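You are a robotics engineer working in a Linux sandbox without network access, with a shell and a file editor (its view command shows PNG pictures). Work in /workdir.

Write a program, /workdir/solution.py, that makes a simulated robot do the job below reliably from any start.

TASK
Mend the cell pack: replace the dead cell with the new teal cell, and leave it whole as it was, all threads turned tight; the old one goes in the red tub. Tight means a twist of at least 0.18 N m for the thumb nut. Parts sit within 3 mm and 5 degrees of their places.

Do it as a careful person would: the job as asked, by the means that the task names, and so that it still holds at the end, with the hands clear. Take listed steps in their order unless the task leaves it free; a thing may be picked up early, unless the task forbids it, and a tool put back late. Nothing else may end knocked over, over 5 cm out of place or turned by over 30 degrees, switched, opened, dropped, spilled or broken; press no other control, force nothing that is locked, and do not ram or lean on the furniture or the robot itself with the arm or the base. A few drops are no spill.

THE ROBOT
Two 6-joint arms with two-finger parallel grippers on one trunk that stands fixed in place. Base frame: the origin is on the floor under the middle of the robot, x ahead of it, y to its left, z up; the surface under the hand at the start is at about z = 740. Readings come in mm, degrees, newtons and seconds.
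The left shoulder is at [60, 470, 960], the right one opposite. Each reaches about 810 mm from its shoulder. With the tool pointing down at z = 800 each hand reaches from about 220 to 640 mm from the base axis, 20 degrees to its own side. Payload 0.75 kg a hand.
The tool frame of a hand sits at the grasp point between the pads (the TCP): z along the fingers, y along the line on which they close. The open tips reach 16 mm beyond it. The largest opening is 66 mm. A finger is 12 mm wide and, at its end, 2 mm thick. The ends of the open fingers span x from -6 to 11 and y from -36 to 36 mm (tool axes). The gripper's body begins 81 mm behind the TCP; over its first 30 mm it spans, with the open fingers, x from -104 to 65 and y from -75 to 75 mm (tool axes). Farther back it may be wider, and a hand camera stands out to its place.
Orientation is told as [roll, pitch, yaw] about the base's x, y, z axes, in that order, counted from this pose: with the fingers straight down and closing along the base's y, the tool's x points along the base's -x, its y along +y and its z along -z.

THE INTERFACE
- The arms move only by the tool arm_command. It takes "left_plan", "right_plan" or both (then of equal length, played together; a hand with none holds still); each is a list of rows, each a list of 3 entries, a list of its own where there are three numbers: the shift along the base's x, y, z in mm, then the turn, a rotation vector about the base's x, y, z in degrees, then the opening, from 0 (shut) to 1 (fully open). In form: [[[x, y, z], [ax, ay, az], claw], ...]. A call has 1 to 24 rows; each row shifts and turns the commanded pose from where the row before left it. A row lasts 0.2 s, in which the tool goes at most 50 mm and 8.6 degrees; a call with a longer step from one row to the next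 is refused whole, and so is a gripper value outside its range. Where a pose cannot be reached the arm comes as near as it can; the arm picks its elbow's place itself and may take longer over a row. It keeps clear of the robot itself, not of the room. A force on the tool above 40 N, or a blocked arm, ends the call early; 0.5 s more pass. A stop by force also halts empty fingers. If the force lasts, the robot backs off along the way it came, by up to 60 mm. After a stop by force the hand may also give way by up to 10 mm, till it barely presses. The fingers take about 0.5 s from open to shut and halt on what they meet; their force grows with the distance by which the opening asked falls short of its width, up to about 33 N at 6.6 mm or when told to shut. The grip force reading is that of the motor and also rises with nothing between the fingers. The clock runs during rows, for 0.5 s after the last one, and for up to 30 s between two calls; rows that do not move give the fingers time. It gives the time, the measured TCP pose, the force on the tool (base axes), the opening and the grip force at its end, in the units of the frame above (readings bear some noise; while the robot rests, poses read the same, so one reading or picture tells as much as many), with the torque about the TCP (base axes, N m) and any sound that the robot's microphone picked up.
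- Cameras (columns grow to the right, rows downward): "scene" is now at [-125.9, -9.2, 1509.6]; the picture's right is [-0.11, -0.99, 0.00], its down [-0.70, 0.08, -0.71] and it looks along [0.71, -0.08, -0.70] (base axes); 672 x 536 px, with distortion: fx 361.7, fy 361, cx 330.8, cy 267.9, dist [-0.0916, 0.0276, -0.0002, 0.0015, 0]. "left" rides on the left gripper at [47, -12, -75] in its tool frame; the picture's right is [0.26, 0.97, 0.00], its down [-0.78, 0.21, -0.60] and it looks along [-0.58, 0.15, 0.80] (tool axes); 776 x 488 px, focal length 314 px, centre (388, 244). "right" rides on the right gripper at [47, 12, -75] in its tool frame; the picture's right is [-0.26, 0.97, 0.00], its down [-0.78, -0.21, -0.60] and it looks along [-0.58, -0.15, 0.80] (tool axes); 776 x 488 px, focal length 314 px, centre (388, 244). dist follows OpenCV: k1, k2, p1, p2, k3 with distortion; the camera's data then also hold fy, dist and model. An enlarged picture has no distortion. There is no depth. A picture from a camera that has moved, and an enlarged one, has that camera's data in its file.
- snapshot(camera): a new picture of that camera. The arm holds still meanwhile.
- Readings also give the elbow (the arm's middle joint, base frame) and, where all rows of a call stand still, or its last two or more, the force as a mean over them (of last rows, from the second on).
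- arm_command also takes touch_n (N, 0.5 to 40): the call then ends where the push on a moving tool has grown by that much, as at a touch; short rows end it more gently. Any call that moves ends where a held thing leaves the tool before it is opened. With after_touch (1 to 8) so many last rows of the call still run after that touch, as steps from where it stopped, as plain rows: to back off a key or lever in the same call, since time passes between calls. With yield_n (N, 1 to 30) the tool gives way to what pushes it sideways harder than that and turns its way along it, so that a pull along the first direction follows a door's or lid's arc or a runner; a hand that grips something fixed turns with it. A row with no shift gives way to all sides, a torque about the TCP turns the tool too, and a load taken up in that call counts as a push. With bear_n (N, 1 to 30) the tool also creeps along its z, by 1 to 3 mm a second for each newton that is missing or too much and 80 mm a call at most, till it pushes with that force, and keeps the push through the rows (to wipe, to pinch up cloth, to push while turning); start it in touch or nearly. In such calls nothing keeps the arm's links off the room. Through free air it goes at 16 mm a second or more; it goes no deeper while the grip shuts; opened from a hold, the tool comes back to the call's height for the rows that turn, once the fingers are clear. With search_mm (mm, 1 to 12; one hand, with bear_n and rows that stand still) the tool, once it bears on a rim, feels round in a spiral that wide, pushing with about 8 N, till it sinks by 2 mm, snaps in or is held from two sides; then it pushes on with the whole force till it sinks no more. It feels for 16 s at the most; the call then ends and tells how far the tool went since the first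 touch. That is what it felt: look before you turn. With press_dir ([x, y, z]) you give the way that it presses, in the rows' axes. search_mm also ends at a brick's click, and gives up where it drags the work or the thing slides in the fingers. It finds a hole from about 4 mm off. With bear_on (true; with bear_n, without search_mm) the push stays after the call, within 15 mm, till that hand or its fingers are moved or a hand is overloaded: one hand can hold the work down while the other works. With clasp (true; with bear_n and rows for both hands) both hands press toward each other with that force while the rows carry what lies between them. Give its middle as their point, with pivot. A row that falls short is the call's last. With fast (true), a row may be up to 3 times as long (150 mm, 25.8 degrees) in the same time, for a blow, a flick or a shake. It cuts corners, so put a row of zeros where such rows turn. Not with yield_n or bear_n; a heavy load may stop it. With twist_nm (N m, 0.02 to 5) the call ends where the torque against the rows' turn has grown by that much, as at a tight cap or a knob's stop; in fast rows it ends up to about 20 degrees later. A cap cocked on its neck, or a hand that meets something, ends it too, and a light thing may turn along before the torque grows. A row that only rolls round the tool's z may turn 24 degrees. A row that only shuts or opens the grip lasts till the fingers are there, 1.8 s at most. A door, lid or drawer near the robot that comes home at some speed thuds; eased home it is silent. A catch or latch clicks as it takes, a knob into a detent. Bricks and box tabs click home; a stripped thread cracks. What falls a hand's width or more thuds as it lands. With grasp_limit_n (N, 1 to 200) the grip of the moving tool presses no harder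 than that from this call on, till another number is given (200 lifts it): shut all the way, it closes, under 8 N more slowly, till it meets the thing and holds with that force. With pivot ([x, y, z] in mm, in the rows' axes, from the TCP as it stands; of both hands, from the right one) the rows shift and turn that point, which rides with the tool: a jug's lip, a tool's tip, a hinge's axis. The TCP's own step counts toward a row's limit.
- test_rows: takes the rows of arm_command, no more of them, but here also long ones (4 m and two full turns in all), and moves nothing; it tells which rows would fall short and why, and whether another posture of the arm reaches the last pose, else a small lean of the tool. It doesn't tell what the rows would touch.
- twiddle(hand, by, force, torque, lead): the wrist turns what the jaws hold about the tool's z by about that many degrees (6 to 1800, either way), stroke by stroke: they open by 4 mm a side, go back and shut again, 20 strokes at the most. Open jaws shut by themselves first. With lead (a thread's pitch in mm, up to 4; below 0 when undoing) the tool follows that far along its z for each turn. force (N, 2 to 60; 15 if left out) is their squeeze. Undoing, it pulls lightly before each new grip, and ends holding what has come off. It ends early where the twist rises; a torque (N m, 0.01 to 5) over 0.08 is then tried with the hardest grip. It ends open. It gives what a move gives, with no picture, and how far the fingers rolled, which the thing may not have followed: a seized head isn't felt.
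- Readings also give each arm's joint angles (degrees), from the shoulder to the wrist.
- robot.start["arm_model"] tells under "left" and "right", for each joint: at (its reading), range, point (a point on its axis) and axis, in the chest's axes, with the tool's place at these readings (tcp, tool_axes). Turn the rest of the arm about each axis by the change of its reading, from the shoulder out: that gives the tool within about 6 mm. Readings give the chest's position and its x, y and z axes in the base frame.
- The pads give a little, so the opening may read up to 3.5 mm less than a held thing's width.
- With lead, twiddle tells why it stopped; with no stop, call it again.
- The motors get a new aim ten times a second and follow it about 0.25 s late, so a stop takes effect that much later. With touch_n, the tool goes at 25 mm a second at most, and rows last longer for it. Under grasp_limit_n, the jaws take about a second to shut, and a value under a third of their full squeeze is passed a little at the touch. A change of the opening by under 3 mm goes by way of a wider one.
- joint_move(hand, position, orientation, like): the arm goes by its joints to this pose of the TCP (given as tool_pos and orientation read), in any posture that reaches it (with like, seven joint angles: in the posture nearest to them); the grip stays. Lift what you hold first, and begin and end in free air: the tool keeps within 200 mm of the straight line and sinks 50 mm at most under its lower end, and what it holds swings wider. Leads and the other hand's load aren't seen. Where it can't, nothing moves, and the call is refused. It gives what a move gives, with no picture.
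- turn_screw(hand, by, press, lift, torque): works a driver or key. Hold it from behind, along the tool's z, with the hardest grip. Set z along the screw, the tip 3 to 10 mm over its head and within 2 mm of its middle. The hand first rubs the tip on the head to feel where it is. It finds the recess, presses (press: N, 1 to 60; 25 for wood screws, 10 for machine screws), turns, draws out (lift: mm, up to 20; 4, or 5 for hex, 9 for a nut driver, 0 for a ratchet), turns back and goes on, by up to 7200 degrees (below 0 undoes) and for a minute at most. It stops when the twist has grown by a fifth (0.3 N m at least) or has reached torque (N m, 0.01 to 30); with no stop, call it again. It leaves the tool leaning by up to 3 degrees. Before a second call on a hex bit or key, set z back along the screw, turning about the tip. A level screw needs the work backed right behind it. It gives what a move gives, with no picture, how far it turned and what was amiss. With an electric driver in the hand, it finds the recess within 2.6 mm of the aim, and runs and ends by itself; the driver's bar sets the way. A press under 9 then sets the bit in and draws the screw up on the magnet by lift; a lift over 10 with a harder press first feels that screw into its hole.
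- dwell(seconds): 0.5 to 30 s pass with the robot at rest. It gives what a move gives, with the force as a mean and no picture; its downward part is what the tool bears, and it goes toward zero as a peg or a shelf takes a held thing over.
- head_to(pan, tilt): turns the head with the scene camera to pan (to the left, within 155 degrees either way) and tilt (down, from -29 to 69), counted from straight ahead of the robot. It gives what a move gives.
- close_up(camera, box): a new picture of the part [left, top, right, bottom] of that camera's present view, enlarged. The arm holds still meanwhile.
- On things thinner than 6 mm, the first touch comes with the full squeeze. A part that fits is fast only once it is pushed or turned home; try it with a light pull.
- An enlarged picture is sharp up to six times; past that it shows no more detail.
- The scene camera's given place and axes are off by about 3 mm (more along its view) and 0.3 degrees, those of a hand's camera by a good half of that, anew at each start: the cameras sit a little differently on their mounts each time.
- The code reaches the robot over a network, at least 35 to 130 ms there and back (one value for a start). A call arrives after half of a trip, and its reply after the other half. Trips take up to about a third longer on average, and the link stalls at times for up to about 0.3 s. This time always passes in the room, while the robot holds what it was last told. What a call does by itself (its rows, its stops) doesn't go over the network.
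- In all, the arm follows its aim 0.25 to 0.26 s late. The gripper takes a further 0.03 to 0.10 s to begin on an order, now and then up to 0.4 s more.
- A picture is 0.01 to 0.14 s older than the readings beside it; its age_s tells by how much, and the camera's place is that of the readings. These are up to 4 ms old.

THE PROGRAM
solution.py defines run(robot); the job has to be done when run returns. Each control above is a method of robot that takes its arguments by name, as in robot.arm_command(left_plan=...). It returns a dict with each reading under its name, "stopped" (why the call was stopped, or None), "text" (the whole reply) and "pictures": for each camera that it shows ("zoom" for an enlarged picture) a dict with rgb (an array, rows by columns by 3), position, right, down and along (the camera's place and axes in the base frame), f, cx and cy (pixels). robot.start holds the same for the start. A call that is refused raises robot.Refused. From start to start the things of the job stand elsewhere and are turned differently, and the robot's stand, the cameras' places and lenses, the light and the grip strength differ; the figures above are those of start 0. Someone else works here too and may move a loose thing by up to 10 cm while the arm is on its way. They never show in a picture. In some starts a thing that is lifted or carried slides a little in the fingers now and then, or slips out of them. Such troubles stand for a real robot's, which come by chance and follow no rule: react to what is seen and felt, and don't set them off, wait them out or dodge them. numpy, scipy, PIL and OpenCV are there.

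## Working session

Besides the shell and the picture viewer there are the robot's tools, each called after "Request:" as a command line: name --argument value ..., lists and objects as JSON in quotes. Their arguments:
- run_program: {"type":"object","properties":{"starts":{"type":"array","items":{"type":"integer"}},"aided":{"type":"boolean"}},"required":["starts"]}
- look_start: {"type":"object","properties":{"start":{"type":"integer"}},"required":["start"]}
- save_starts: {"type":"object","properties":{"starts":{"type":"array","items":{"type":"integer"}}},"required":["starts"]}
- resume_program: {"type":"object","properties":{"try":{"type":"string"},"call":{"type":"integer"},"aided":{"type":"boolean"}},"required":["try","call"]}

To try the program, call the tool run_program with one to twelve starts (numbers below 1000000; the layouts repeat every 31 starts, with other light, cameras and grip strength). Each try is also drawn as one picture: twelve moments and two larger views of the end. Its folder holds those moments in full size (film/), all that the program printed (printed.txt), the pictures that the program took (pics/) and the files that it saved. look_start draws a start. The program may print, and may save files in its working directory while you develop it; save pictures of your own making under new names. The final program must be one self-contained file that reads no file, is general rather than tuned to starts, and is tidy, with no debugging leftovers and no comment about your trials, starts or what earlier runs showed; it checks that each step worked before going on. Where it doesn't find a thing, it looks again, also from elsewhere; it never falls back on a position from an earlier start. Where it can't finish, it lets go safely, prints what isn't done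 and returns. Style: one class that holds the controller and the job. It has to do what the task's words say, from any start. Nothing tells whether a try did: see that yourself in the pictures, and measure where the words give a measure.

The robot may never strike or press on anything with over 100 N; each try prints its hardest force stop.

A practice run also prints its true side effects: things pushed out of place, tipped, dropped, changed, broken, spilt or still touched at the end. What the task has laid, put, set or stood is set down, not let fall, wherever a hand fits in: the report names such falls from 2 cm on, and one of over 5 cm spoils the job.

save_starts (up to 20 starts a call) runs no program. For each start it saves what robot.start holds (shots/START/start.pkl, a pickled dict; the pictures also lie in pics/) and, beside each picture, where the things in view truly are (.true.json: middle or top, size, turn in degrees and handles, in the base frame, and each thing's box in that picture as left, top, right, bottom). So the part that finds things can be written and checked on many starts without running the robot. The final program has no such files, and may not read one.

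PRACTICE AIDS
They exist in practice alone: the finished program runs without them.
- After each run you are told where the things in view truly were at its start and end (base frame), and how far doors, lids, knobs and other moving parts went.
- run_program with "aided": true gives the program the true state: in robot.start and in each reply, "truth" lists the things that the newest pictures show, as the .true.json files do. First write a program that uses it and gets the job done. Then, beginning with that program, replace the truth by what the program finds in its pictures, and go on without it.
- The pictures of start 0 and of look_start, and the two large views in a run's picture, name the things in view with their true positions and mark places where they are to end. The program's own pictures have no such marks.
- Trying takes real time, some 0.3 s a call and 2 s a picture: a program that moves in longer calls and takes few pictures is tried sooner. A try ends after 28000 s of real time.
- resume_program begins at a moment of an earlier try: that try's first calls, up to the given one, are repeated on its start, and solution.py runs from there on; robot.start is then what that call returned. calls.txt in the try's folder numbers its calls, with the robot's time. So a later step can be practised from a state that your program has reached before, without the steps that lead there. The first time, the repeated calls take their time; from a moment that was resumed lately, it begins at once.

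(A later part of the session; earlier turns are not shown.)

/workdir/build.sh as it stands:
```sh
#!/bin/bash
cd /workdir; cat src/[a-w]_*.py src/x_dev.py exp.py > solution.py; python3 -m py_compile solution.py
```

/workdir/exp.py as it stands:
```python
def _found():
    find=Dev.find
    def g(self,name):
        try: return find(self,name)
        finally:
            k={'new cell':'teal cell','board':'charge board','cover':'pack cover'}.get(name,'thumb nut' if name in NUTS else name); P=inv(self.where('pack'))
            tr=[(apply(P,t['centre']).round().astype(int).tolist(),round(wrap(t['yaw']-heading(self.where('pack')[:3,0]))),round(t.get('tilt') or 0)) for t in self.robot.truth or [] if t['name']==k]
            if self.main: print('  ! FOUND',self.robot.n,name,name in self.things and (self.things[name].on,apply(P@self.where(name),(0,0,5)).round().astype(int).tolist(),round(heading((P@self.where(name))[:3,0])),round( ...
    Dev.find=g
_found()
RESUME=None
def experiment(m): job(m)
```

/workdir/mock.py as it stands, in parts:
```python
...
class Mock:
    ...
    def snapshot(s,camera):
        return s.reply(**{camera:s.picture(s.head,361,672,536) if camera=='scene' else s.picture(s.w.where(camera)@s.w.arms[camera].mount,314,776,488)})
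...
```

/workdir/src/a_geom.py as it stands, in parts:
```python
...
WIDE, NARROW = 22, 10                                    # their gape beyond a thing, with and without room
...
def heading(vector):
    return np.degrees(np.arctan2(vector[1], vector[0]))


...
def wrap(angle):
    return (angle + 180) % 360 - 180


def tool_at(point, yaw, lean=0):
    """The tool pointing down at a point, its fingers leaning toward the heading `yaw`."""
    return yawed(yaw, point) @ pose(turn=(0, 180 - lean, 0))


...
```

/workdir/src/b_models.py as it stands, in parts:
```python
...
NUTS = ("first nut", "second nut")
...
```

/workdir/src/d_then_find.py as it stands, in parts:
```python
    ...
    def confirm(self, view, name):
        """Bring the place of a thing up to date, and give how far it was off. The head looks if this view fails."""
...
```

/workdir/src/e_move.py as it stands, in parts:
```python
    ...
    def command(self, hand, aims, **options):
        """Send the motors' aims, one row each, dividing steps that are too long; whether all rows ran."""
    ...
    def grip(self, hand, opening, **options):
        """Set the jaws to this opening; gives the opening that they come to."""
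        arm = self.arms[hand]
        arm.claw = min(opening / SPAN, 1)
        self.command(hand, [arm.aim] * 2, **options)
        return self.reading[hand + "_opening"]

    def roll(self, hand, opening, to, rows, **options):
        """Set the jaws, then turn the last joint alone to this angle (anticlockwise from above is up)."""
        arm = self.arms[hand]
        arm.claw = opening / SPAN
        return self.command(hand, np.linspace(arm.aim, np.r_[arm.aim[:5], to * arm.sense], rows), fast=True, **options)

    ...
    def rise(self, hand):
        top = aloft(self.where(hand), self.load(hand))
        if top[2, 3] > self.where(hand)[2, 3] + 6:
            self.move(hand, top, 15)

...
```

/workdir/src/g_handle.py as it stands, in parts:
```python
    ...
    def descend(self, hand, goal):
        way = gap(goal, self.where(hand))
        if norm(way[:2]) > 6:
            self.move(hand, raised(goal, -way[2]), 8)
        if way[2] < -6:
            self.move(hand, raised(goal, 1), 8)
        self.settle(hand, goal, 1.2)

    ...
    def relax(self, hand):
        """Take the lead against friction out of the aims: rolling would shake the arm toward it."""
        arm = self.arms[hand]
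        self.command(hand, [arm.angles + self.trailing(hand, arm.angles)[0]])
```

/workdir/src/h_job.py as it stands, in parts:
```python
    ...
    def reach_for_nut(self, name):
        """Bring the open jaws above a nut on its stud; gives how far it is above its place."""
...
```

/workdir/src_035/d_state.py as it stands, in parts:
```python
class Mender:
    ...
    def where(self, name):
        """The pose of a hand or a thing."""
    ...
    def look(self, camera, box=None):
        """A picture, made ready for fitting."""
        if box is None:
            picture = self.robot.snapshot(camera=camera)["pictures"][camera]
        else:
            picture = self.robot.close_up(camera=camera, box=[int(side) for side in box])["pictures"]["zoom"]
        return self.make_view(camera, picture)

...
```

```bash
cd /workdir && grep -B3 -A2 -E " F (2[0-9]) | F [0-9]+ 2[0-9]$" runs/044_*/log.txt | cut -c15-170 | head -50; grep -B8 -A14 "left the tool; the commanded pose is now the measured one; trying" runs/044_start406/log.txt | cut -c1-170; grep -B8 -A3 "has slipped" runs/044_start411/log.txt | cut -c1-170; for s in runs/044_*; do echo -n "${s:14} "; grep -A1 "torque grew" $s/log.txt | grep roll | sed 's/.*J6/J6/; s/ o .*//' | tr '\n' '|'; echo; done
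```

```text
401/log.txt-  fit 224 scene tub 463 0.93  [-0.  -0.1 -0.1 -0.  -0.   0. ]
401/log.txt-  best_in_tub 224 [-19. -13.  11.] yaw -155 lean 52 2.8s
401/log.txt-  fit 227 left dead cell 46 0.77  [-0.7  0.6  0.3  0.5  0.5  0. ]
401/log.txt:  settle 228 0 [-0.8 -0.5  0.6] [-0.8 -0.5  0.6 -0.4  0.1  0.1] F 24 24
401/log.txt-  fit 236 scene tub 689 0.98  [-0.1 -0.1 -0.1 -0.  -0.   0. ]
401/log.txt-  find 236 dead cell False 0.3s

401/log.txt-  fit 428 left pack 450 0.85  [ 1.3  0.1 -0.2 -0.  -0.1 -0.2]
401/log.txt-  fit 431 left second nut 44 1.00  [ 0.   0.1 -0.1  0.7  0.2 -0. ]
401/log.txt-  fit 431 left pack 458 0.85  [-0.1 -0.1  0.1 -0.  -0.  -0. ]
401/log.txt:  settle 431 10 [ 0.6 -0.6 -2.3] [ 1.3 -1.7  0.4  0.7  0.3 -0.2] F 6 20
401/log.txt-  dip 442 [-2.32 -0.22 11.11 -0.59 -0.38] 0.1s
401/log.txt-  rub 443 [-1.66 -2.92  5.48  0.12  0.48] 0.1s

403/log.txt-  fit 214 scene tub 416 0.99  [-0.1 -0.  -0.1 -0.   0.   0. ]
403/log.txt-  best_in_tub 214 [-26.  23.  11.] yaw -210 lean 49 4.4s
403/log.txt-  fit 217 left dead cell 49 0.78 WIDE [-1.4  0.2  4.4  1.  -1.9 -0.4]
403/log.txt:  settle 218 0 [ 0.1 -0.4  0.2] [ 0.1 -0.4  0.2 -0.1  0.2 -0.1] F 22 22
403/log.txt-  fit 226 scene tub 586 1.00  [-0.  0. -0. -0.  0. -0.]
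403/log.txt-  find 226 dead cell False 0.3s

405/log.txt-MARK 2 bring the pack within reach 23 t 43.0
405/log.txt-  best_for_pack 23 [-60.  70.   0.   0.   0.   0.] 0.7s
405/log.txt-  fit 26 left pack 496 0.99  [ 0.7 -1.  -0.4  0.  -0.1  0.1]
405/log.txt:  settle 27 1 [ 0.5 -0.3 -2.2] [ 0.9  0.4  0.6 -0.4  0.1 -0.3] F 7 27
405/log.txt-  descend 28 left [486.  83. 840.] yaw -111 lean 0 [ 42.  55.  44.  -1.  82. -67.] 0.0s
405/log.txt-  fit 30 left pack 572 0.98  [ 0.6  0.2 -0.1  0.2 -0.1 -0. ]

407/log.txt-  fit 204 scene tub 481 0.91  [ 0.  -0.1 -0.1 -0.1 -0.   0. ]
407/log.txt-  best_in_tub 204 [-13.   0.  11.] yaw -165 lean 52 1.9s
407/log.txt-  fit 207 left dead cell 58 0.87  [-0.5  0.8  0.   0.5  0.3  0. ]
407/log.txt:  settle 208 0 [-0.  -0.4  1.3] [-0.  -0.4  1.3 -0.3 -0.1 -0.1] F 20 20
407/log.txt-  fit 216 scene tub 590 0.91  [-0.1 -0.1 -0.2 -0.1 -0.  -0. ]
407/log.txt-  find 216 dead cell False 1.3s
MARK 10 fit the board 255 t 571.2
  fit 259 left board 95 0.88  [ 0.2  0.2 -0.1  0.   0.   0. ]
  fit 261 left board 151 0.87  [ 0.3 -0.1 -0.1 -0.   0.   0. ]
  settle 262 0 [-0.9 -0.6 -0.8] [-0.9 -0.6 -0.8 -0.1 -0.1 -0.1] F 13 13
  descend 262 left [487. 340. 759.] yaw -44 lean 0 [ 17.  37.  96.  -0.  47. -30.] 0.0s
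  fit 266 left board 143 0.82  [-0.   1.8  0.3  0.6 -0.  -0.1]
  seize 266 27.0 33.3 3.5s
  ! 267 arm_command stopped in row 8 (left hand): the held thing left the tool; the commanded pose is now the measured one []
the board has slipped from the fingers; trying again
  fit 275 scene board 87 0.64  [ 0.4  0.6  1.1 -8.1 -0.8  0.5]
  fit 275 scene board 106 0.71  [-0.5 -1.7  2.3  8.   0.9  0.6]
  fit 275 scene board 53 0.38  [ 0.2 -1.9 -0.4 -8.   1.4 -0.9]
400 J6 -67 Mz -0.16|J6 126 Mz -0.34|J6 -46 Mz -0.26|J6 143 Mz -0.3|
401 J6 -105 Mz -0.17|J6 135 Mz -0.31|J6 -52 Mz -0.18|J6 146 Mz -0.24|
402 J6 -55 Mz -0.19|J6 137 Mz -0.31|J6 -103 Mz -0.24|J6 144 Mz -0.4|
403 J6 -48 Mz -0.23|J6 130 Mz -0.33|J6 -112 Mz -0.2|J6 147 Mz -0.32|
404 J6 -61 Mz -0.26|J6 146 Mz -0.39|J6 -43 Mz -0.18|J6 148 Mz -0.35|
405 J6 -60 Mz -0.21|J6 128 Mz -0.41|J6 -135 Mz -0.25|J6 153 Mz -0.36|
406 J6 -65 Mz -0.14|J6 140 Mz -0.13|J6 -66 Mz -0.2|J6 148 Mz -0.15|
407 J6 -66 Mz -0.25|J6 126 Mz -0.29|J6 -58 Mz -0.19|J6 144 Mz -0.38|
408 J6 -49 Mz -0.1|J6 131 Mz -0.24|J6 -106 Mz -0.25|J6 136 Mz -0.38|
409 J6 -67 Mz -0.32|J6 139 Mz -0.25|J6 -56 Mz -0.24|J6 145 Mz -0.34|
410 J6 -113 Mz -0.19|J6 135 Mz -0.35|J6 -49 Mz -0.28|J6 158 Mz -0.33|
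411 J6 -60 Mz -0.27|J6 148 Mz -0.34|J6 -85 Mz -0.2|J6 148 Mz -0.29|
```

```bash
cd /workdir && grep -B10 -A12 "left the tool; the commanded pose is now the measured one; trying" runs/044_start405/log.txt | cut -c1-150;  sed -n '/MARK 13/,/MARK 14/p;/MARK 15/,/MARK 17/p' runs/044_start406/log.txt | grep "roll\|MARK\|WIDE" | cut -c1-100; ls exp*; grep -l "true\|truth" exp*
```

```text
  descend 368 left [468. 242. 861.] yaw -226 lean 0 [ 29.  29.  87.  -0.  64. 163.] 0.0s
  roll 370 [-100.2    1.   121.9] J6 -164 Mz -0.04 o 22.7 0.0s
  roll 371 [-96.4   1.  122.4] J6 164 Mz -0.03 o 39.9 0.0s
  settle 371 2 [-1.  -0.  -3.3] [ 0.  -0.8 -0.6 -0.1 -0.7 -0.2] F 6 5
  descend 373 left [468. 243. 860.] yaw -226 lean 1 [ 29.  29.  87.   0.  64. 164.] 0.0s
  roll 375 [-101.8    1.   121.4] J6 -164 Mz -0.01 o 21.4 0.0s
  roll 376 [-97.6   0.3 121.3] J6 163 Mz -0.06 o 40.5 0.0s
  settle 376 3 [-0.9 -1.4 -3.1] [-0.1 -0.5 -1.2  0.1 -0.7  0.2] F 3 8
  descend 379 left [468. 242. 859.] yaw -226 lean 1 [ 29.  30.  87.   0.  64. 163.] 0.0s
  ! 381 arm_command stopped in row 14 (left hand): the held thing left the tool; the commanded pose is now the measured one []
the left arm was stopped in row 14 (left hand): the held thing left the tool; the commanded pose is now the measured one; trying again
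  fit 386 left pack 391 0.81 WIDE [-8.   0.3  0.  -0.2  0.  -1.8]
  fit 386 left first nut 42 0.85  [-0.1 -0.4 -4.4  0.   0.   0. ]
  fit 387 left pack 344 0.77  [-0.8 -1.5 -0.3 -0.1  0.  -0. ]
  fit 387 left first nut 45 0.88 WIDE [ 0.2 -0.7 -1.2  0.2 -0.  -0. ]
  roll 389 [-87.6  -1.3 150.3] J6 163 Mz 0.01 o 39.9 0.0s
  settle 391 2 [-2.   0.3 -0.4] [-0.6  0.7 -0.8  0.3  0.3  0. ] F 4 1
  descend 393 left [474. 248. 859.] yaw -226 lean 0 [ 28.  29.  87.   0.  63. 162.] 0.1s
  roll 395 [-95.1   0.8 118.5] J6 -163 Mz 0.09 o 24.2 0.0s
  roll 396 [-95.6   3.1 119.5] J6 164 Mz -0.02 o 40.1 0.0s
  settle 396 1 [-2.7  1.5 -1.5] [-0.4  0.1 -0.7 -0.2  0.1 -0.1] F 1 4
  descend 397 left [474. 249. 859.] yaw -225 lean 0 [ 28.  30.  87.  -0.  64. 164.] 0.0s
  ! 399 arm_command stopped in row 18 (left hand): the torque grew by the amount asked; the commanded pose is now the measured one []
MARK 13 tighten the first nut 321 t 651.2
  roll 326 [-97.6  -0.9 151.6] J6 163 Mz -0.02 o 40.0 0.0s
  roll 329 [-95.9  -0.8 123.4] J6 -164 Mz -0.06 o 24.1 0.0s
  roll 330 [-96.2  -1.4 124.2] J6 163 Mz 0.05 o 39.9 0.0s
  roll 332 [-96.1   0.2 123.7] J6 -164 Mz -0.03 o 24.2 0.0s
  roll 333 [-95.2   0.2 124.7] J6 163 Mz 0.0 o 40.0 0.0s
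  roll 335 [-95.7   1.4 123.9] J6 -163 Mz 0.01 o 24.4 0.0s
  roll 336 [-94.8   0.7 123.6] J6 163 Mz -0.09 o 40.1 0.0s
  roll 339 [-96.2  -0.2 119.4] J6 -163 Mz -0.03 o 24.1 0.0s
  roll 340 [-95.3  -0.3 120.4] J6 163 Mz 0.0 o 40.2 0.0s
  roll 342 [-95.8   1.1 119.6] J6 -163 Mz -0.02 o 24.1 0.0s
  roll 343 [-95.4   0.5 120.2] J6 163 Mz -0.02 o 39.8 0.0s
  roll 345 [-95.7  -0.  119.7] J6 -164 Mz -0.02 o 23.4 0.0s
  roll 346 [-95.9  -0.1 120.1] J6 163 Mz -0.05 o 39.6 0.0s
  roll 348 [-98.5   1.1 119.3] J6 -65 Mz -0.14 o 23.4 0.0s
  roll 356 [-95.8   0.6 152.6] J6 163 Mz -0.01 o 40.3 0.0s
  roll 361 [-94.7   0.2 118. ] J6 140 Mz -0.13 o 23.8 0.0s
MARK 14 fit the second nut 364 t 765.6
MARK 15 tighten the second nut 386 t 802.0
  roll 391 [ 94.    1.2 151.8] J6 164 Mz -0.02 o 39.4 0.0s
  roll 397 [ 95.9  -0.6 123.8] J6 -163 Mz 0.01 o 24.2 0.0s
  roll 398 [ 96.9   0.3 125.8] J6 164 Mz -0.04 o 39.8 0.0s
  roll 401 [ 97.2  -1.2 121.7] J6 -163 Mz 0.03 o 23.7 0.0s
  roll 402 [ 97.6  -0.1 122.5] J6 163 Mz -0.04 o 40.0 0.0s
  roll 404 [100.   -2.9 120.5] J6 -163 Mz 0.06 o 23.4 0.0s
  roll 405 [ 96.9   0.6 121.6] J6 164 Mz 0.01 o 39.6 0.0s
  roll 407 [ 98.8  -3.5 120.5] J6 -163 Mz 0.05 o 24.4 0.0s
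  roll 408 [ 95.9  -0.6 121. ] J6 163 Mz 0.04 o 40.2 0.0s
  roll 410 [ 98.5  -1.5 120.9] J6 -163 Mz 0.05 o 24.3 0.0s
  roll 411 [ 96.9   0.8 121. ] J6 163 Mz 0.03 o 40.5 0.0s
  roll 413 [ 98.1  -3.3 120. ] J6 -163 Mz 0.0 o 24.5 0.1s
  roll 414 [ 96.3   0.4 119.5] J6 163 Mz 0.05 o 40.4 0.0s
  roll 416 [100.2  -5.3 119.1] J6 -66 Mz -0.2 o 23.7 0.0s
  roll 424 [ 93.4   0.1 146.5] J6 164 Mz 0.04 o 39.5 0.0s
  roll 432 [ 95.2  -0.1 116.6] J6 148 Mz -0.15 o 24.1 0.0s
MARK 16 put the pack back 435 t 924.6
MARK 17 clear the hands 448 t 949.2
exp.py
exp0.py
exp1.py
exp_drop.py
exp_found.py
exp_loop.py
exp.py
exp1.py
exp_drop.py
exp_found.py
exp_loop.py
```

```bash
cd /workdir && cat > exp_tight.py <<'EOF'
def experiment(m):
    h=m.main; arm=m.arms[h]
    def mz(n=6): 
        v=[]
        for _ in range(n): m.command(h,[arm.aim]); v.append(m.reading[h+'_moment'][2])
        return np.mean(v)
    def tr(name):
        m.robot.snapshot(camera='scene'); T=m.robot.truth; p=m.where(name)[:3,3]
        base=[t for t in T if t['name']=='cell pack base'][0]
        nuts=[t for t in T if t['name']=='thumb nut' and norm(np.array(t['centre'])[:2]-p[:2])<40]
        if not nuts:
            m.robot.snapshot(camera=h); nuts=[t for t in m.robot.truth if t['name']=='thumb nut' and norm(np.array(t['centre'])[:2]-p[:2])<40]
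        return base['yaw'], nuts[0]['yaw']
    for name in NUTS:
        m.reach_for_nut(name); m.roll(h,40,100,12)
        goal = m.where("pack") @ tool_at(m.places[name][:3, 3] + (0, 0, 21), heading(-(inv(m.where("pack")) @ m.where(h))[:3, 0]))
        m.descend(h,goal); m.relax(h)
        m.roll(h,40,95,3); z=mz(10); print(name,'free (same way)','%.3f'%z, tr(name))
        m.grip(h,0); b0,n0=tr(name)
        for k in range(1,22):
            m.roll(h,0,95-2*k,2); v=mz()-z; b,n=tr(name)
            print(' aim',2*k,'J6 %.1f'%(95-arm.angles[5]*arm.sense),'Mz %.3f'%v,'pack',b-b0,'nut-pack',wrap((n-b)-(n0-b0)),'grip',m.reading[h+'_grip_force'])
            if abs(b-b0)>4 or abs(v)>0.42: break
        m.relax(h); m.grip(h,44); m.rise(h); m.confirm(m.look(h),'pack')
EOF
(echo "RESUME=('044_start406',435)"; cat exp_tight.py) > exp.py; ./build.sh
```

```text
(no output)
```

Request:
resume_program --try "044_start406" --call 435 --aided true

```text
start 406: the program ran to its end; ended at 1236 s after 389 calls; force stops 0; side effects: none; picture: runs/045_start406/film.png
truly, at the start (base frame, mm): cell pack base middle [499.0, 178.0, 794.0], turned -79.0 degrees; teal cell middle [487.0, 242.0, 785.0], turned -79.0 degrees; teal cell middle [491.0, 217.0, 785.0], turned -79.0 degrees; teal cell middle [496.0, 191.0, 785.0], turned -79.0 degrees; teal cell middle [596.0, 43.0, 772.0], turned -41.0 degrees; teal cell middle [506.0, 140.0, 785.0], turned -79.0 degrees; teal cell middle [511.0, 115.0, 785.0], turned -79.0 degrees; cell spacer middle [499.0, 178.0, 805.0], turned -79.0 degrees; charge board middle [498.0, 178.0, 823.0], turned -79.0 degrees; pack cover middle [499.0, 178.0, 832.0], turned -79.0 degrees; thumb nut middle [481.0, 273.0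, 844.0], turned -79.0 degrees; thumb nut middle [516.0, 84.0, 844.0], turned -79.0 degrees; dead cell middle [501.0, 166.0, 785.0], turned -79.0 degrees; red tub top [382.0, -128.0, 744.0], turned -90.0 degrees; reject tub middle [382.0, -128.0, 757.0], turned -90.0 degrees; cell holder middle [537.0, -128.0, 750.0], turned -90.0 degrees
truly, at the end (base frame, mm): cell pack base middle [437.0, 211.0, 794.0], turned -79.0 degrees; teal cell middle [426.0, 275.0, 785.0], turned -79.0 degrees; teal cell middle [430.0, 249.0, 785.0], turned -79.0 degrees; teal cell middle [435.0, 224.0, 785.0], turned -80.0 degrees; teal cell middle [440.0, 199.0, 785.0], turned -168.0 degrees; teal cell middle [445.0, 173.0, 785.0], turned -80.0 degrees; teal cell middle [449.0, 147.0, 785.0], turned -80.0 degrees; cell spacer middle [438.0, 212.0, 805.0], turned -79.0 degrees; charge board middle [437.0, 211.0, 823.0], turned -80.0 degrees; pack cover middle [438.0, 211.0, 832.0], turned -80.0 degrees; thumb nut middle [420.0, 306.0, 844.0], turned -174.0 degrees; thumb nut middle [455.0, 117.0, 844.0], turned -130.0 degrees; dead cell middle [383.0, -150.0, 753.0], turned 179.0 degrees; red tub top [382.0, -128.0, 744.0], turned -90.0 degrees; reject tub middle [382.0, -128.0, 757.0], turned -90.0 degrees; cell holder middle [537.0, -128.0, 750.0], turned -90.0 degrees
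```

```bash
cd /workdir && grep -v "^  fit\|^  roll\|settle" runs/045_start406/log.txt | cut -c1-150
```

```text
  descend 443 left [417. 302. 857.] yaw 74 lean 0 [ 26.  18. 107.  -2.  56. 101.] 0.1s
first nut free (same way) 0.057 (-78.0, -163.0)
 aim 2 J6 1.6 Mz -0.054 pack -1.0 nut-pack 1.0 grip 32.9
 aim 4 J6 3.3 Mz 0.011 pack -1.0 nut-pack 1.0 grip 32.5
 aim 6 J6 5.0 Mz 0.133 pack -1.0 nut-pack 1.0 grip 32.9
 aim 8 J6 6.8 Mz 0.195 pack -1.0 nut-pack 0.0 grip 33.5
 aim 10 J6 9.3 Mz 0.136 pack -1.0 nut-pack -1.0 grip 32.8
 aim 12 J6 10.9 Mz 0.200 pack -1.0 nut-pack -2.0 grip 33.1
 aim 14 J6 13.1 Mz 0.188 pack -1.0 nut-pack -2.0 grip 33.1
 aim 16 J6 15.2 Mz 0.151 pack -1.0 nut-pack -3.0 grip 33.2
 aim 18 J6 16.8 Mz 0.218 pack -1.0 nut-pack -4.0 grip 32.9
 aim 20 J6 19.3 Mz 0.165 pack -1.0 nut-pack -5.0 grip 33.2
 aim 22 J6 20.5 Mz 0.291 pack -1.0 nut-pack -6.0 grip 32.6
 aim 24 J6 22.8 Mz 0.245 pack -1.0 nut-pack -6.0 grip 33.2
 aim 26 J6 24.9 Mz 0.191 pack -1.0 nut-pack -7.0 grip 33.2
 aim 28 J6 27.6 Mz 0.073 pack -1.0 nut-pack -7.0 grip 33.2
 aim 30 J6 28.8 Mz 0.131 pack -1.0 nut-pack -7.0 grip 33.0
 aim 32 J6 30.8 Mz 0.258 pack -1.0 nut-pack -8.0 grip 33.1
 aim 34 J6 33.1 Mz 0.173 pack -1.0 nut-pack -9.0 grip 32.6
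 aim 36 J6 35.1 Mz 0.125 pack -1.0 nut-pack -9.0 grip 33.3
 aim 38 J6 37.3 Mz 0.096 pack -1.0 nut-pack -9.0 grip 32.8
 aim 40 J6 38.9 Mz 0.200 pack -1.0 nut-pack -9.0 grip 33.1
 aim 42 J6 41.2 Mz 0.155 pack -2.0 nut-pack -9.0 grip 33.1
  descend 637 left [456. 116. 859.] yaw 57 lean 0 [ 42.  42.  65.  -2.  75. 100.] 0.0s
second nut free (same way) -0.003 (-80.0, -116.0)
 aim 2 J6 1.2 Mz 0.153 pack 0.0 nut-pack 0.0 grip 33.5
 aim 4 J6 3.1 Mz 0.156 pack 0.0 nut-pack -1.0 grip 32.8
 aim 6 J6 4.7 Mz 0.240 pack 0.0 nut-pack -1.0 grip 32.8
 aim 8 J6 7.2 Mz 0.205 pack 0.0 nut-pack -2.0 grip 32.6
 aim 10 J6 8.7 Mz 0.271 pack 0.0 nut-pack -3.0 grip 33.5
 aim 12 J6 11.3 Mz 0.223 pack 0.0 nut-pack -4.0 grip 33.6
 aim 14 J6 13.0 Mz 0.278 pack 0.0 nut-pack -5.0 grip 32.9
 aim 16 J6 15.0 Mz 0.280 pack 0.0 nut-pack -7.0 grip 33.2
 aim 18 J6 16.8 Mz 0.265 pack 0.0 nut-pack -8.0 grip 32.9
 aim 20 J6 19.1 Mz 0.265 pack 0.0 nut-pack -9.0 grip 33.0
 aim 22 J6 20.7 Mz 0.290 pack 0.0 nut-pack -9.0 grip 33.3
 aim 24 J6 23.2 Mz 0.246 pack 0.0 nut-pack -10.0 grip 32.6
 aim 26 J6 24.8 Mz 0.290 pack 0.0 nut-pack -11.0 grip 32.8
 aim 28 J6 27.0 Mz 0.268 pack 0.0 nut-pack -12.0 grip 32.6
 aim 30 J6 28.9 Mz 0.268 pack 0.0 nut-pack -13.0 grip 33.1
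 aim 32 J6 31.5 Mz 0.183 pack 0.0 nut-pack -13.0 grip 33.1
 aim 34 J6 32.9 Mz 0.238 pack 0.0 nut-pack -13.0 grip 33.1
 aim 36 J6 35.1 Mz 0.198 pack 0.0 nut-pack -14.0 grip 32.7
 aim 38 J6 37.1 Mz 0.221 pack 0.0 nut-pack -14.0 grip 32.9
 aim 40 J6 38.9 Mz 0.255 pack 0.0 nut-pack -14.0 grip 32.7
 aim 42 J6 40.8 Mz 0.256 pack 0.0 nut-pack -14.0 grip 32.5
MARK end 824 t 1235.9
cpu 10.681527281
```

```bash
cd /workdir && cat > exp_curve.py <<'EOF'
def experiment(m):
    h=m.main; arm=m.arms[h]
    def mz(n=3): 
        v=[m.reading[h+'_moment'][2]]
        for _ in range(n): m.command(h,[arm.aim]); v.append(m.reading[h+'_moment'][2])
        return np.array(v)
    def tr(name):
        m.robot.snapshot(camera=h); T=m.robot.truth; p=m.where(name)[:3,3]
        base=[t for t in T if t['name']=='cell pack base'][0]
        nuts=[t for t in T if t['name']=='thumb nut' and norm(np.array(t['centre'])[:2]-p[:2])<40]
        return base['yaw'], nuts[0]['yaw'], nuts[0]
    for name in NUTS:
        m.reach_for_nut(name); m.roll(h,40,0,12)
        goal = m.where("pack") @ tool_at(m.places[name][:3, 3] + (0, 0, 21), heading(-(inv(m.where("pack")) @ m.where(h))[:3, 0]))
        m.descend(h,goal); m.relax(h)
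        b0,n0,t=tr(name); print(t); m.grip(h,0)
        for a in list(range(3,31,3))+[45,60,75,90]+list(range(87,-25,-4)):
            m.roll(h,0,a,2); v=mz(); b,n,_=tr(name)
            print(' aim',a,'lag %.1f'%(arm.angles[5]*arm.sense-a),'Mz',v,'%.2f'%v.mean(),'pack',b-b0,'nut',wrap((n-b)-(n0-b0)))
        m.relax(h); m.grip(h,44); m.rise(h); m.confirm(m.look(h),'pack')
EOF
(echo "RESUME=('044_start406',435)"; cat exp_curve.py) > exp.py; ./build.sh
```

```text
(no output)
```

Request:
resume_program --try "044_start406" --call 435 --aided true

```text
start 406: the program ran to its end; ended at 1266 s after 451 calls; force stops 0; side effects: none; picture: runs/046_start406/film.png
truly, at the start (base frame, mm): cell pack base middle [499.0, 178.0, 794.0], turned -79.0 degrees; teal cell middle [487.0, 242.0, 785.0], turned -79.0 degrees; teal cell middle [491.0, 217.0, 785.0], turned -79.0 degrees; teal cell middle [496.0, 191.0, 785.0], turned -79.0 degrees; teal cell middle [596.0, 43.0, 772.0], turned -41.0 degrees; teal cell middle [506.0, 140.0, 785.0], turned -79.0 degrees; teal cell middle [511.0, 115.0, 785.0], turned -79.0 degrees; cell spacer middle [499.0, 178.0, 805.0], turned -79.0 degrees; charge board middle [498.0, 178.0, 823.0], turned -79.0 degrees; pack cover middle [499.0, 178.0, 832.0], turned -79.0 degrees; thumb nut middle [481.0, 273.0, 844.0], turned -79.0 degrees; thumb nut middle [516.0, 84.0, 844.0], turned -79.0 degrees; dead cell middle [501.0, 166.0, 785.0], turned -79.0 degrees; red tub top [382.0, -128.0, 744.0], turned -90.0 degrees; reject tub middle [382.0, -128.0, 757.0], turned -90.0 degrees; cell holder middle [537.0, -128.0, 750.0], turned -90.0 degrees
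truly, at the end (base frame, mm): cell pack base middle [434.0, 211.0, 794.0], turned -80.0 degrees; teal cell middle [422.0, 274.0, 785.0], turned -80.0 degrees; teal cell middle [427.0, 249.0, 785.0], turned -80.0 degrees; teal cell middle [431.0, 223.0, 785.0], turned -80.0 degrees; teal cell middle [436.0, 198.0, 785.0], turned -168.0 degrees; teal cell middle [441.0, 172.0, 785.0], turned -80.0 degrees; teal cell middle [446.0, 147.0, 785.0], turned -80.0 degrees; cell spacer middle [434.0, 211.0, 805.0], turned -79.0 degrees; charge board middle [434.0, 210.0, 823.0], turned -80.0 degrees; pack cover middle [434.0, 210.0, 832.0], turned -80.0 degrees; thumb nut middle [416.0, 305.0, 844.0], turned -168.0 degrees; thumb nut middle [451.0, 116.0, 844.0], turned -124.0 degrees; dead cell middle [383.0, -150.0, 753.0], turned 179.0 degrees; red tub top [382.0, -128.0, 744.0], turned -90.0 degrees; reject tub middle [382.0, -128.0, 757.0], turned -90.0 degrees; cell holder middle [537.0, -128.0, 750.0], turned -90.0 degrees
```

```bash
cd /workdir && grep -v "^  fit\|^  roll\|settle" runs/046_start406/log.txt | cut -c1-350
```

```text
  descend 445 left [416. 303. 859.] yaw -26 lean 1 [ 26.  17. 107.  -3.  56.   2.] 0.1s
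{'name': 'thumb nut', 'centre': [414.0, 305.0, 844.0], 'size': [25.0, 25.0, 15.0], 'yaw': -163.0, 'tilt': 0, 'foot_top_z': [837.0, 852.0]}
 aim 3 lag -0.6 Mz [-0.24 -0.12 -0.11 -0.1 ] -0.14 pack 0.0 nut 1.0
 aim 6 lag -1.0 Mz [-0.5  -0.37 -0.32 -0.23] -0.35 pack 0.0 nut 3.0
 aim 9 lag -0.3 Mz [-0.29 -0.26 -0.25 -0.14] -0.24 pack 0.0 nut 7.0
 aim 12 lag -0.5 Mz [-0.39 -0.25 -0.24 -0.21] -0.27 pack 0.0 nut 9.0
 aim 15 lag -0.2 Mz [-0.28 -0.21 -0.11 -0.12] -0.18 pack 0.0 nut 13.0
 aim 18 lag -0.2 Mz [-0.37 -0.26 -0.19 -0.12] -0.24 pack 0.0 nut 16.0
 aim 21 lag -0.6 Mz [-0.31 -0.26 -0.17 -0.16] -0.23 pack 0.0 nut 18.0
 aim 24 lag -0.3 Mz [-0.21 -0.13 -0.06 -0.11] -0.13 pack 0.0 nut 22.0
 aim 27 lag -0.1 Mz [-0.18 -0.11 -0.09 -0.06] -0.11 pack 0.0 nut 25.0
 aim 30 lag -0.3 Mz [-0.13 -0.08 -0.1  -0.08] -0.10 pack 0.0 nut 27.0
 aim 45 lag -0.1 Mz [-0.13 -0.01 -0.06 -0.04] -0.06 pack 0.0 nut 43.0
 aim 60 lag -0.3 Mz [-0.07 -0.05  0.01  0.  ] -0.03 pack 0.0 nut 58.0
 aim 75 lag -0.3 Mz [-0.1  -0.08 -0.1  -0.11] -0.10 pack 0.0 nut 73.0
 aim 90 lag -0.0 Mz [-0.03  0.02  0.01 -0.01] -0.00 pack 0.0 nut 88.0
 aim 87 lag 0.3 Mz [-0.01 -0.02 -0.01 -0.02] -0.01 pack 0.0 nut 86.0
 aim 83 lag 0.1 Mz [-0.03 -0.03 -0.03 -0.07] -0.04 pack 0.0 nut 82.0
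 aim 79 lag 0.3 Mz [ 0.08  0.09  0.   -0.04] 0.03 pack 0.0 nut 78.0
 aim 75 lag 0.1 Mz [ 0.02 -0.03  0.    0.  ] -0.00 pack 0.0 nut 74.0
 aim 71 lag 0.6 Mz [0.1  0.1  0.1  0.13] 0.11 pack 0.0 nut 70.0
 aim 67 lag 0.2 Mz [ 0.04 -0.02  0.01 -0.01] 0.00 pack 0.0 nut 66.0
 aim 63 lag 0.2 Mz [ 0.14  0.07  0.02 -0.01] 0.06 pack 0.0 nut 62.0
 aim 59 lag 0.0 Mz [0.06 0.06 0.03 0.03] 0.04 pack 0.0 nut 59.0
 aim 55 lag 0.3 Mz [0.1  0.12 0.1  0.06] 0.10 pack 0.0 nut 55.0
 aim 51 lag 0.4 Mz [0.09 0.1  0.05 0.06] 0.07 pack 0.0 nut 51.0
 aim 47 lag 0.1 Mz [ 0.01  0.01  0.01 -0.03] 0.00 pack 0.0 nut 47.0
 aim 43 lag 0.1 Mz [0.14 0.13 0.03 0.02] 0.08 pack 0.0 nut 43.0
 aim 39 lag 0.1 Mz [ 0.07  0.06 -0.01  0.02] 0.04 pack 0.0 nut 39.0
 aim 35 lag 0.3 Mz [0.2  0.14 0.06 0.02] 0.11 pack 0.0 nut 35.0
 aim 31 lag 0.5 Mz [0.13 0.08 0.12 0.09] 0.11 pack 0.0 nut 32.0
 aim 27 lag 0.1 Mz [0.17 0.1  0.06 0.06] 0.10 pack 0.0 nut 27.0
 aim 23 lag 0.6 Mz [0.19 0.23 0.15 0.13] 0.18 pack 0.0 nut 24.0
 aim 19 lag 0.8 Mz [0.27 0.18 0.18 0.16] 0.20 pack 0.0 nut 20.0
 aim 15 lag 0.9 Mz [0.26 0.23 0.23 0.21] 0.23 pack 0.0 nut 17.0
 aim 11 lag 1.0 Mz [0.31 0.23 0.25 0.18] 0.24 pack 0.0 nut 14.0
 aim 7 lag 0.4 Mz [0.35 0.26 0.18 0.18] 0.24 pack 0.0 nut 10.0
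 aim 3 lag 1.4 Mz [0.49 0.38 0.28 0.24] 0.35 pack 0.0 nut 7.0
 aim -1 lag 1.3 Mz [0.42 0.4  0.32 0.3 ] 0.36 pack 0.0 nut 4.0
 aim -5 lag 0.8 Mz [0.49 0.39 0.32 0.27] 0.37 pack 0.0 nut 1.0
 aim -9 lag 1.0 Mz [0.48 0.45 0.33 0.26] 0.38 pack 0.0 nut -1.0
 aim -13 lag 0.8 Mz [0.46 0.38 0.28 0.26] 0.35 pack -1.0 nut -1.0
 aim -17 lag 1.2 Mz [0.51 0.44 0.41 0.27] 0.41 pack -1.0 nut -2.0
 aim -21 lag 0.6 Mz [0.4  0.22 0.16 0.25] 0.26 pack -1.0 nut -3.0
  descend 669 left [456. 114. 858.] yaw -44 lean 0 [42. 42. 64. -2. 75. -1.] 0.0s
{'name': 'thumb nut', 'centre': [453.0, 117.0, 844.0], 'size': [25.0, 25.0, 15.0], 'yaw': -115.0, 'tilt': 0, 'foot_top_z': [837.0, 852.0]}
 aim 3 lag -0.8 Mz [-0.33 -0.18 -0.16 -0.13] -0.20 pack 0.0 nut 1.0
 aim 6 lag -0.6 Mz [-0.29 -0.25 -0.19 -0.14] -0.22 pack 0.0 nut 2.0
 aim 9 lag -0.9 Mz [-0.39 -0.23 -0.2  -0.17] -0.25 pack 0.0 nut 4.0
 aim 12 lag -0.5 Mz [-0.34 -0.27 -0.19 -0.12] -0.23 pack 0.0 nut 8.0
 aim 15 lag -0.6 Mz [-0.28 -0.23 -0.16 -0.15] -0.21 pack 0.0 nut 10.0
 aim 18 lag -0.5 Mz [-0.25 -0.18 -0.17 -0.11] -0.18 pack 0.0 nut 13.0
 aim 21 lag -0.6 Mz [-0.24 -0.16 -0.1  -0.11] -0.15 pack 0.0 nut 16.0
 aim 24 lag -0.4 Mz [-0.22 -0.19 -0.13 -0.08] -0.15 pack 0.0 nut 20.0
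 aim 27 lag -0.5 Mz [-0.16 -0.16 -0.09 -0.09] -0.12 pack 0.0 nut 23.0
 aim 30 lag -0.4 Mz [-0.15 -0.12 -0.12 -0.07] -0.12 pack 0.0 nut 26.0
 aim 45 lag -0.5 Mz [-0.07 -0.1  -0.09 -0.1 ] -0.09 pack 0.0 nut 40.0
 aim 60 lag -0.3 Mz [-0.05 -0.08 -0.04 -0.06] -0.06 pack 0.0 nut 56.0
 aim 75 lag -0.5 Mz [-0.05 -0.07 -0.04 -0.04] -0.05 pack 0.0 nut 71.0
 aim 90 lag -0.1 Mz [-0.06 -0.1  -0.06 -0.03] -0.06 pack 0.0 nut 86.0
 aim 87 lag 0.3 Mz [0.08 0.07 0.09 0.04] 0.07 pack 0.0 nut 83.0
 aim 83 lag 0.0 Mz [ 0.05  0.02 -0.01  0.  ] 0.02 pack 0.0 nut 79.0
 aim 79 lag -0.0 Mz [0.04 0.01 0.   0.03] 0.02 pack 0.0 nut 75.0
 aim 75 lag 0.3 Mz [0.05 0.09 0.09 0.05] 0.07 pack 0.0 nut 71.0
 aim 71 lag 0.3 Mz [0.01 0.03 0.04 0.03] 0.03 pack 0.0 nut 67.0
 aim 67 lag 0.5 Mz [0.05 0.   0.06 0.07] 0.04 pack 0.0 nut 64.0
 aim 63 lag 0.5 Mz [0.07 0.08 0.04 0.  ] 0.05 pack 0.0 nut 60.0
 aim 59 lag 0.6 Mz [0.06 0.05 0.07 0.03] 0.05 pack 0.0 nut 56.0
 aim 55 lag 0.2 Mz [0.08 0.07 0.06 0.04] 0.06 pack 0.0 nut 51.0
 aim 51 lag 0.4 Mz [0.11 0.06 0.04 0.06] 0.07 pack 0.0 nut 48.0
 aim 47 lag 0.6 Mz [0.13 0.09 0.11 0.05] 0.10 pack 0.0 nut 44.0
 aim 43 lag 0.4 Mz [0.12 0.1  0.05 0.06] 0.08 pack 0.0 nut 40.0
 aim 39 lag 0.3 Mz [0.13 0.1  0.04 0.06] 0.08 pack 0.0 nut 36.0
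 aim 35 lag 0.6 Mz [0.14 0.1  0.09 0.06] 0.10 pack 0.0 nut 32.0
 aim 31 lag 0.5 Mz [0.15 0.12 0.11 0.1 ] 0.12 pack 0.0 nut 28.0
 aim 27 lag 0.4 Mz [0.18 0.14 0.08 0.12] 0.13 pack 0.0 nut 24.0
 aim 23 lag 0.2 Mz [0.22 0.16 0.13 0.14] 0.16 pack 0.0 nut 20.0
 aim 19 lag 0.5 Mz [0.26 0.13 0.12 0.11] 0.15 pack 0.0 nut 16.0
 aim 15 lag 0.5 Mz [0.28 0.21 0.16 0.14] 0.20 pack 0.0 nut 12.0
 aim 11 lag 0.5 Mz [0.3  0.23 0.16 0.16] 0.21 pack 0.0 nut 9.0
 aim 7 lag 0.5 Mz [0.38 0.28 0.2  0.17] 0.26 pack 0.0 nut 5.0
 aim 3 lag 0.7 Mz [0.39 0.31 0.22 0.19] 0.28 pack 0.0 nut 2.0
 aim -1 lag 0.9 Mz [0.49 0.33 0.27 0.22] 0.33 pack 0.0 nut -1.0
 aim -5 lag 0.8 Mz [0.45 0.34 0.29 0.23] 0.33 pack 0.0 nut -4.0
 aim -9 lag 1.2 Mz [0.38 0.37 0.31 0.31] 0.34 pack 0.0 nut -6.0
 aim -13 lag 1.0 Mz [0.5  0.37 0.33 0.27] 0.37 pack 0.0 nut -7.0
 aim -17 lag 1.0 Mz [0.43 0.34 0.33 0.26] 0.34 pack 0.0 nut -8.0
 aim -21 lag 1.2 Mz [0.38 0.28 0.24 0.24] 0.29 pack 0.0 nut -9.0
MARK end 886 t 1265.5
cpu 7.489137778
```

```bash
cd /workdir && cat > t40.py <<'EOF'
import glob,re,sys,numpy as np
for f in sorted(sum((glob.glob('runs/%s_*/log.txt'%r) for r in sys.argv[1:]),[])):
    t=open(f).read(); parts=re.split(r'MARK (\d+)',t); out=[]
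    for i in range(1,len(parts),2):
        if parts[i] in('4','5','13','15'):
            R=[(np.array(a.split(),float),float(o)) for a,o in re.findall(r'roll \d+ \[([^\]]*)\].* o ([\d.]+)',parts[i+1])]
            R=[(a,o) for a,o in R if o<30 and a[2]<135]
            d=max(np.hypot(abs(a[0])-96,a[1]) for a,o in R); om=min(o for a,o in R)
            sh=max([np.hypot(*np.array(a.split(),float)[:2]) for a in re.findall(r'fit \d+ \w+ pack \d+ [\d.]+ +(?:WIDE )?\[([^\]]*)\]',parts[i+1])])
            out.append('%d st dev %.1f o %.1f sh %.1f'%(len(R),d,om,sh))
    print(f[5:17],' | '.join(out))
EOF
python3 t40.py 031 044
```

```text
031_start100 8 st dev 0.8 o 23.7 sh 1.9 | 8 st dev 1.6 o 23.5 sh 0.7 | 8 st dev 4.0 o 23.2 sh 1.8 | 8 st dev 3.8 o 23.5 sh 2.5
031_start101 8 st dev 1.0 o 23.3 sh 0.7 | 8 st dev 2.5 o 23.3 sh 1.8 | 8 st dev 4.1 o 23.4 sh 0.9 | 8 st dev 2.5 o 23.8 sh 1.3
031_start102 8 st dev 1.2 o 23.6 sh 1.2 | 8 st dev 1.2 o 23.6 sh 0.5 | 8 st dev 2.9 o 23.3 sh 1.0 | 8 st dev 2.5 o 23.3 sh 1.3
031_start103 8 st dev 0.9 o 23.3 sh 1.6 | 8 st dev 2.4 o 23.5 sh 0.4 | 8 st dev 3.0 o 23.2 sh 1.6 | 8 st dev 2.1 o 23.4 sh 1.0
031_start104 8 st dev 1.6 o 23.3 sh 0.9 | 8 st dev 1.1 o 23.5 sh 0.5 | 8 st dev 2.1 o 23.4 sh 1.2 | 8 st dev 6.0 o 23.6 sh 3.0
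031_start105 8 st dev 1.1 o 23.4 sh 1.7 | 8 st dev 1.5 o 23.2 sh 0.7 | 8 st dev 5.1 o 23.4 sh 2.6 | 8 st dev 2.2 o 23.3 sh 2.1
031_start106 8 st dev 1.2 o 23.5 sh 1.0 | 8 st dev 0.9 o 23.5 sh 0.6 | 8 st dev 5.4 o 23.6 sh 1.5 | 8 st dev 2.5 o 23.3 sh 2.6
031_start107 8 st dev 1.4 o 23.5 sh 1.7 | 8 st dev 1.7 o 23.5 sh 0.8 | 8 st dev 5.5 o 23.6 sh 2.1 | 8 st dev 2.2 o 23.5 sh 1.8
031_start115 8 st dev 1.5 o 23.5 sh 1.0 | 8 st dev 1.6 o 23.5 sh 0.5 | 8 st dev 2.6 o 23.3 sh 1.5 | 8 st dev 8.3 o 22.1 sh 3.2
031_start120 8 st dev 0.9 o 23.5 sh 0.8 | 8 st dev 3.6 o 23.4 sh 3.8 | 8 st dev 4.2 o 23.6 sh 1.1 | 8 st dev 3.5 o 23.3 sh 1.8
031_start93/ 8 st dev 0.8 o 23.6 sh 1.3 | 8 st dev 0.8 o 23.3 sh 0.5 | 8 st dev 6.1 o 23.3 sh 1.9 | 8 st dev 4.7 o 23.3 sh 4.0
031_start96/ 8 st dev 0.8 o 23.5 sh 0.9 | 8 st dev 1.1 o 23.6 sh 0.4 | 8 st dev 4.2 o 23.3 sh 1.4 | 8 st dev 2.3 o 23.4 sh 1.7
044_start400 8 st dev 1.4 o 23.4 sh 0.4 | 8 st dev 1.4 o 23.4 sh 0.7 | 8 st dev 3.7 o 23.3 sh 1.3 | 8 st dev 2.2 o 23.4 sh 1.2
044_start401 8 st dev 1.0 o 23.5 sh 1.3 | 8 st dev 2.1 o 23.4 sh 2.4 | 8 st dev 2.3 o 23.2 sh 1.8 | 8 st dev 1.4 o 23.6 sh 1.2
044_start402 8 st dev 1.4 o 23.2 sh 0.9 | 8 st dev 1.0 o 23.4 sh 0.6 | 8 st dev 2.6 o 23.6 sh 1.3 | 8 st dev 2.4 o 22.5 sh 3.8
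044_start403 8 st dev 0.9 o 23.6 sh 1.3 | 8 st dev 1.6 o 23.5 sh 0.9 | 8 st dev 8.9 o 21.9 sh 3.9 | 8 st dev 2.5 o 23.4 sh 1.9
044_start404 8 st dev 0.8 o 23.5 sh 1.2 | 8 st dev 2.7 o 23.5 sh 2.2 | 8 st dev 6.6 o 23.3 sh 2.2 | 8 st dev 3.2 o 23.3 sh 4.5
044_start405 8 st dev 2.0 o 23.3 sh 1.5 | 8 st dev 1.9 o 23.5 sh 0.3 | 8 st dev 5.9 o 21.4 sh 8.0 | 8 st dev 0.7 o 23.3 sh 1.1
044_start406 8 st dev 1.6 o 23.5 sh 1.7 | 8 st dev 3.0 o 23.4 sh 2.6 | 8 st dev 2.7 o 23.4 sh 1.1 | 8 st dev 6.8 o 23.4 sh 6.0
044_start407 8 st dev 0.8 o 23.3 sh 1.3 | 8 st dev 1.3 o 23.3 sh 1.5 | 8 st dev 4.3 o 23.1 sh 1.7 | 8 st dev 2.5 o 23.4 sh 1.7
044_start408 8 st dev 2.1 o 23.3 sh 1.8 | 8 st dev 0.9 o 23.3 sh 0.4 | 8 st dev 6.6 o 22.4 sh 3.6 | 8 st dev 3.9 o 23.4 sh 2.8
044_start409 8 st dev 2.0 o 23.3 sh 1.3 | 8 st dev 4.1 o 23.4 sh 5.2 | 8 st dev 9.2 o 21.9 sh 1.6 | 8 st dev 3.9 o 23.6 sh 5.3
044_start410 8 st dev 1.0 o 23.5 sh 1.5 | 8 st dev 1.4 o 23.6 sh 0.9 | 8 st dev 2.9 o 23.8 sh 1.9 | 8 st dev 3.2 o 23.4 sh 2.3
044_start411 8 st dev 1.3 o 23.5 sh 1.1 | 8 st dev 4.7 o 23.5 sh 11.6 | 8 st dev 3.1 o 23.5 sh 1.0 | 8 st dev 3.4 o 23.4 sh 3.0
```

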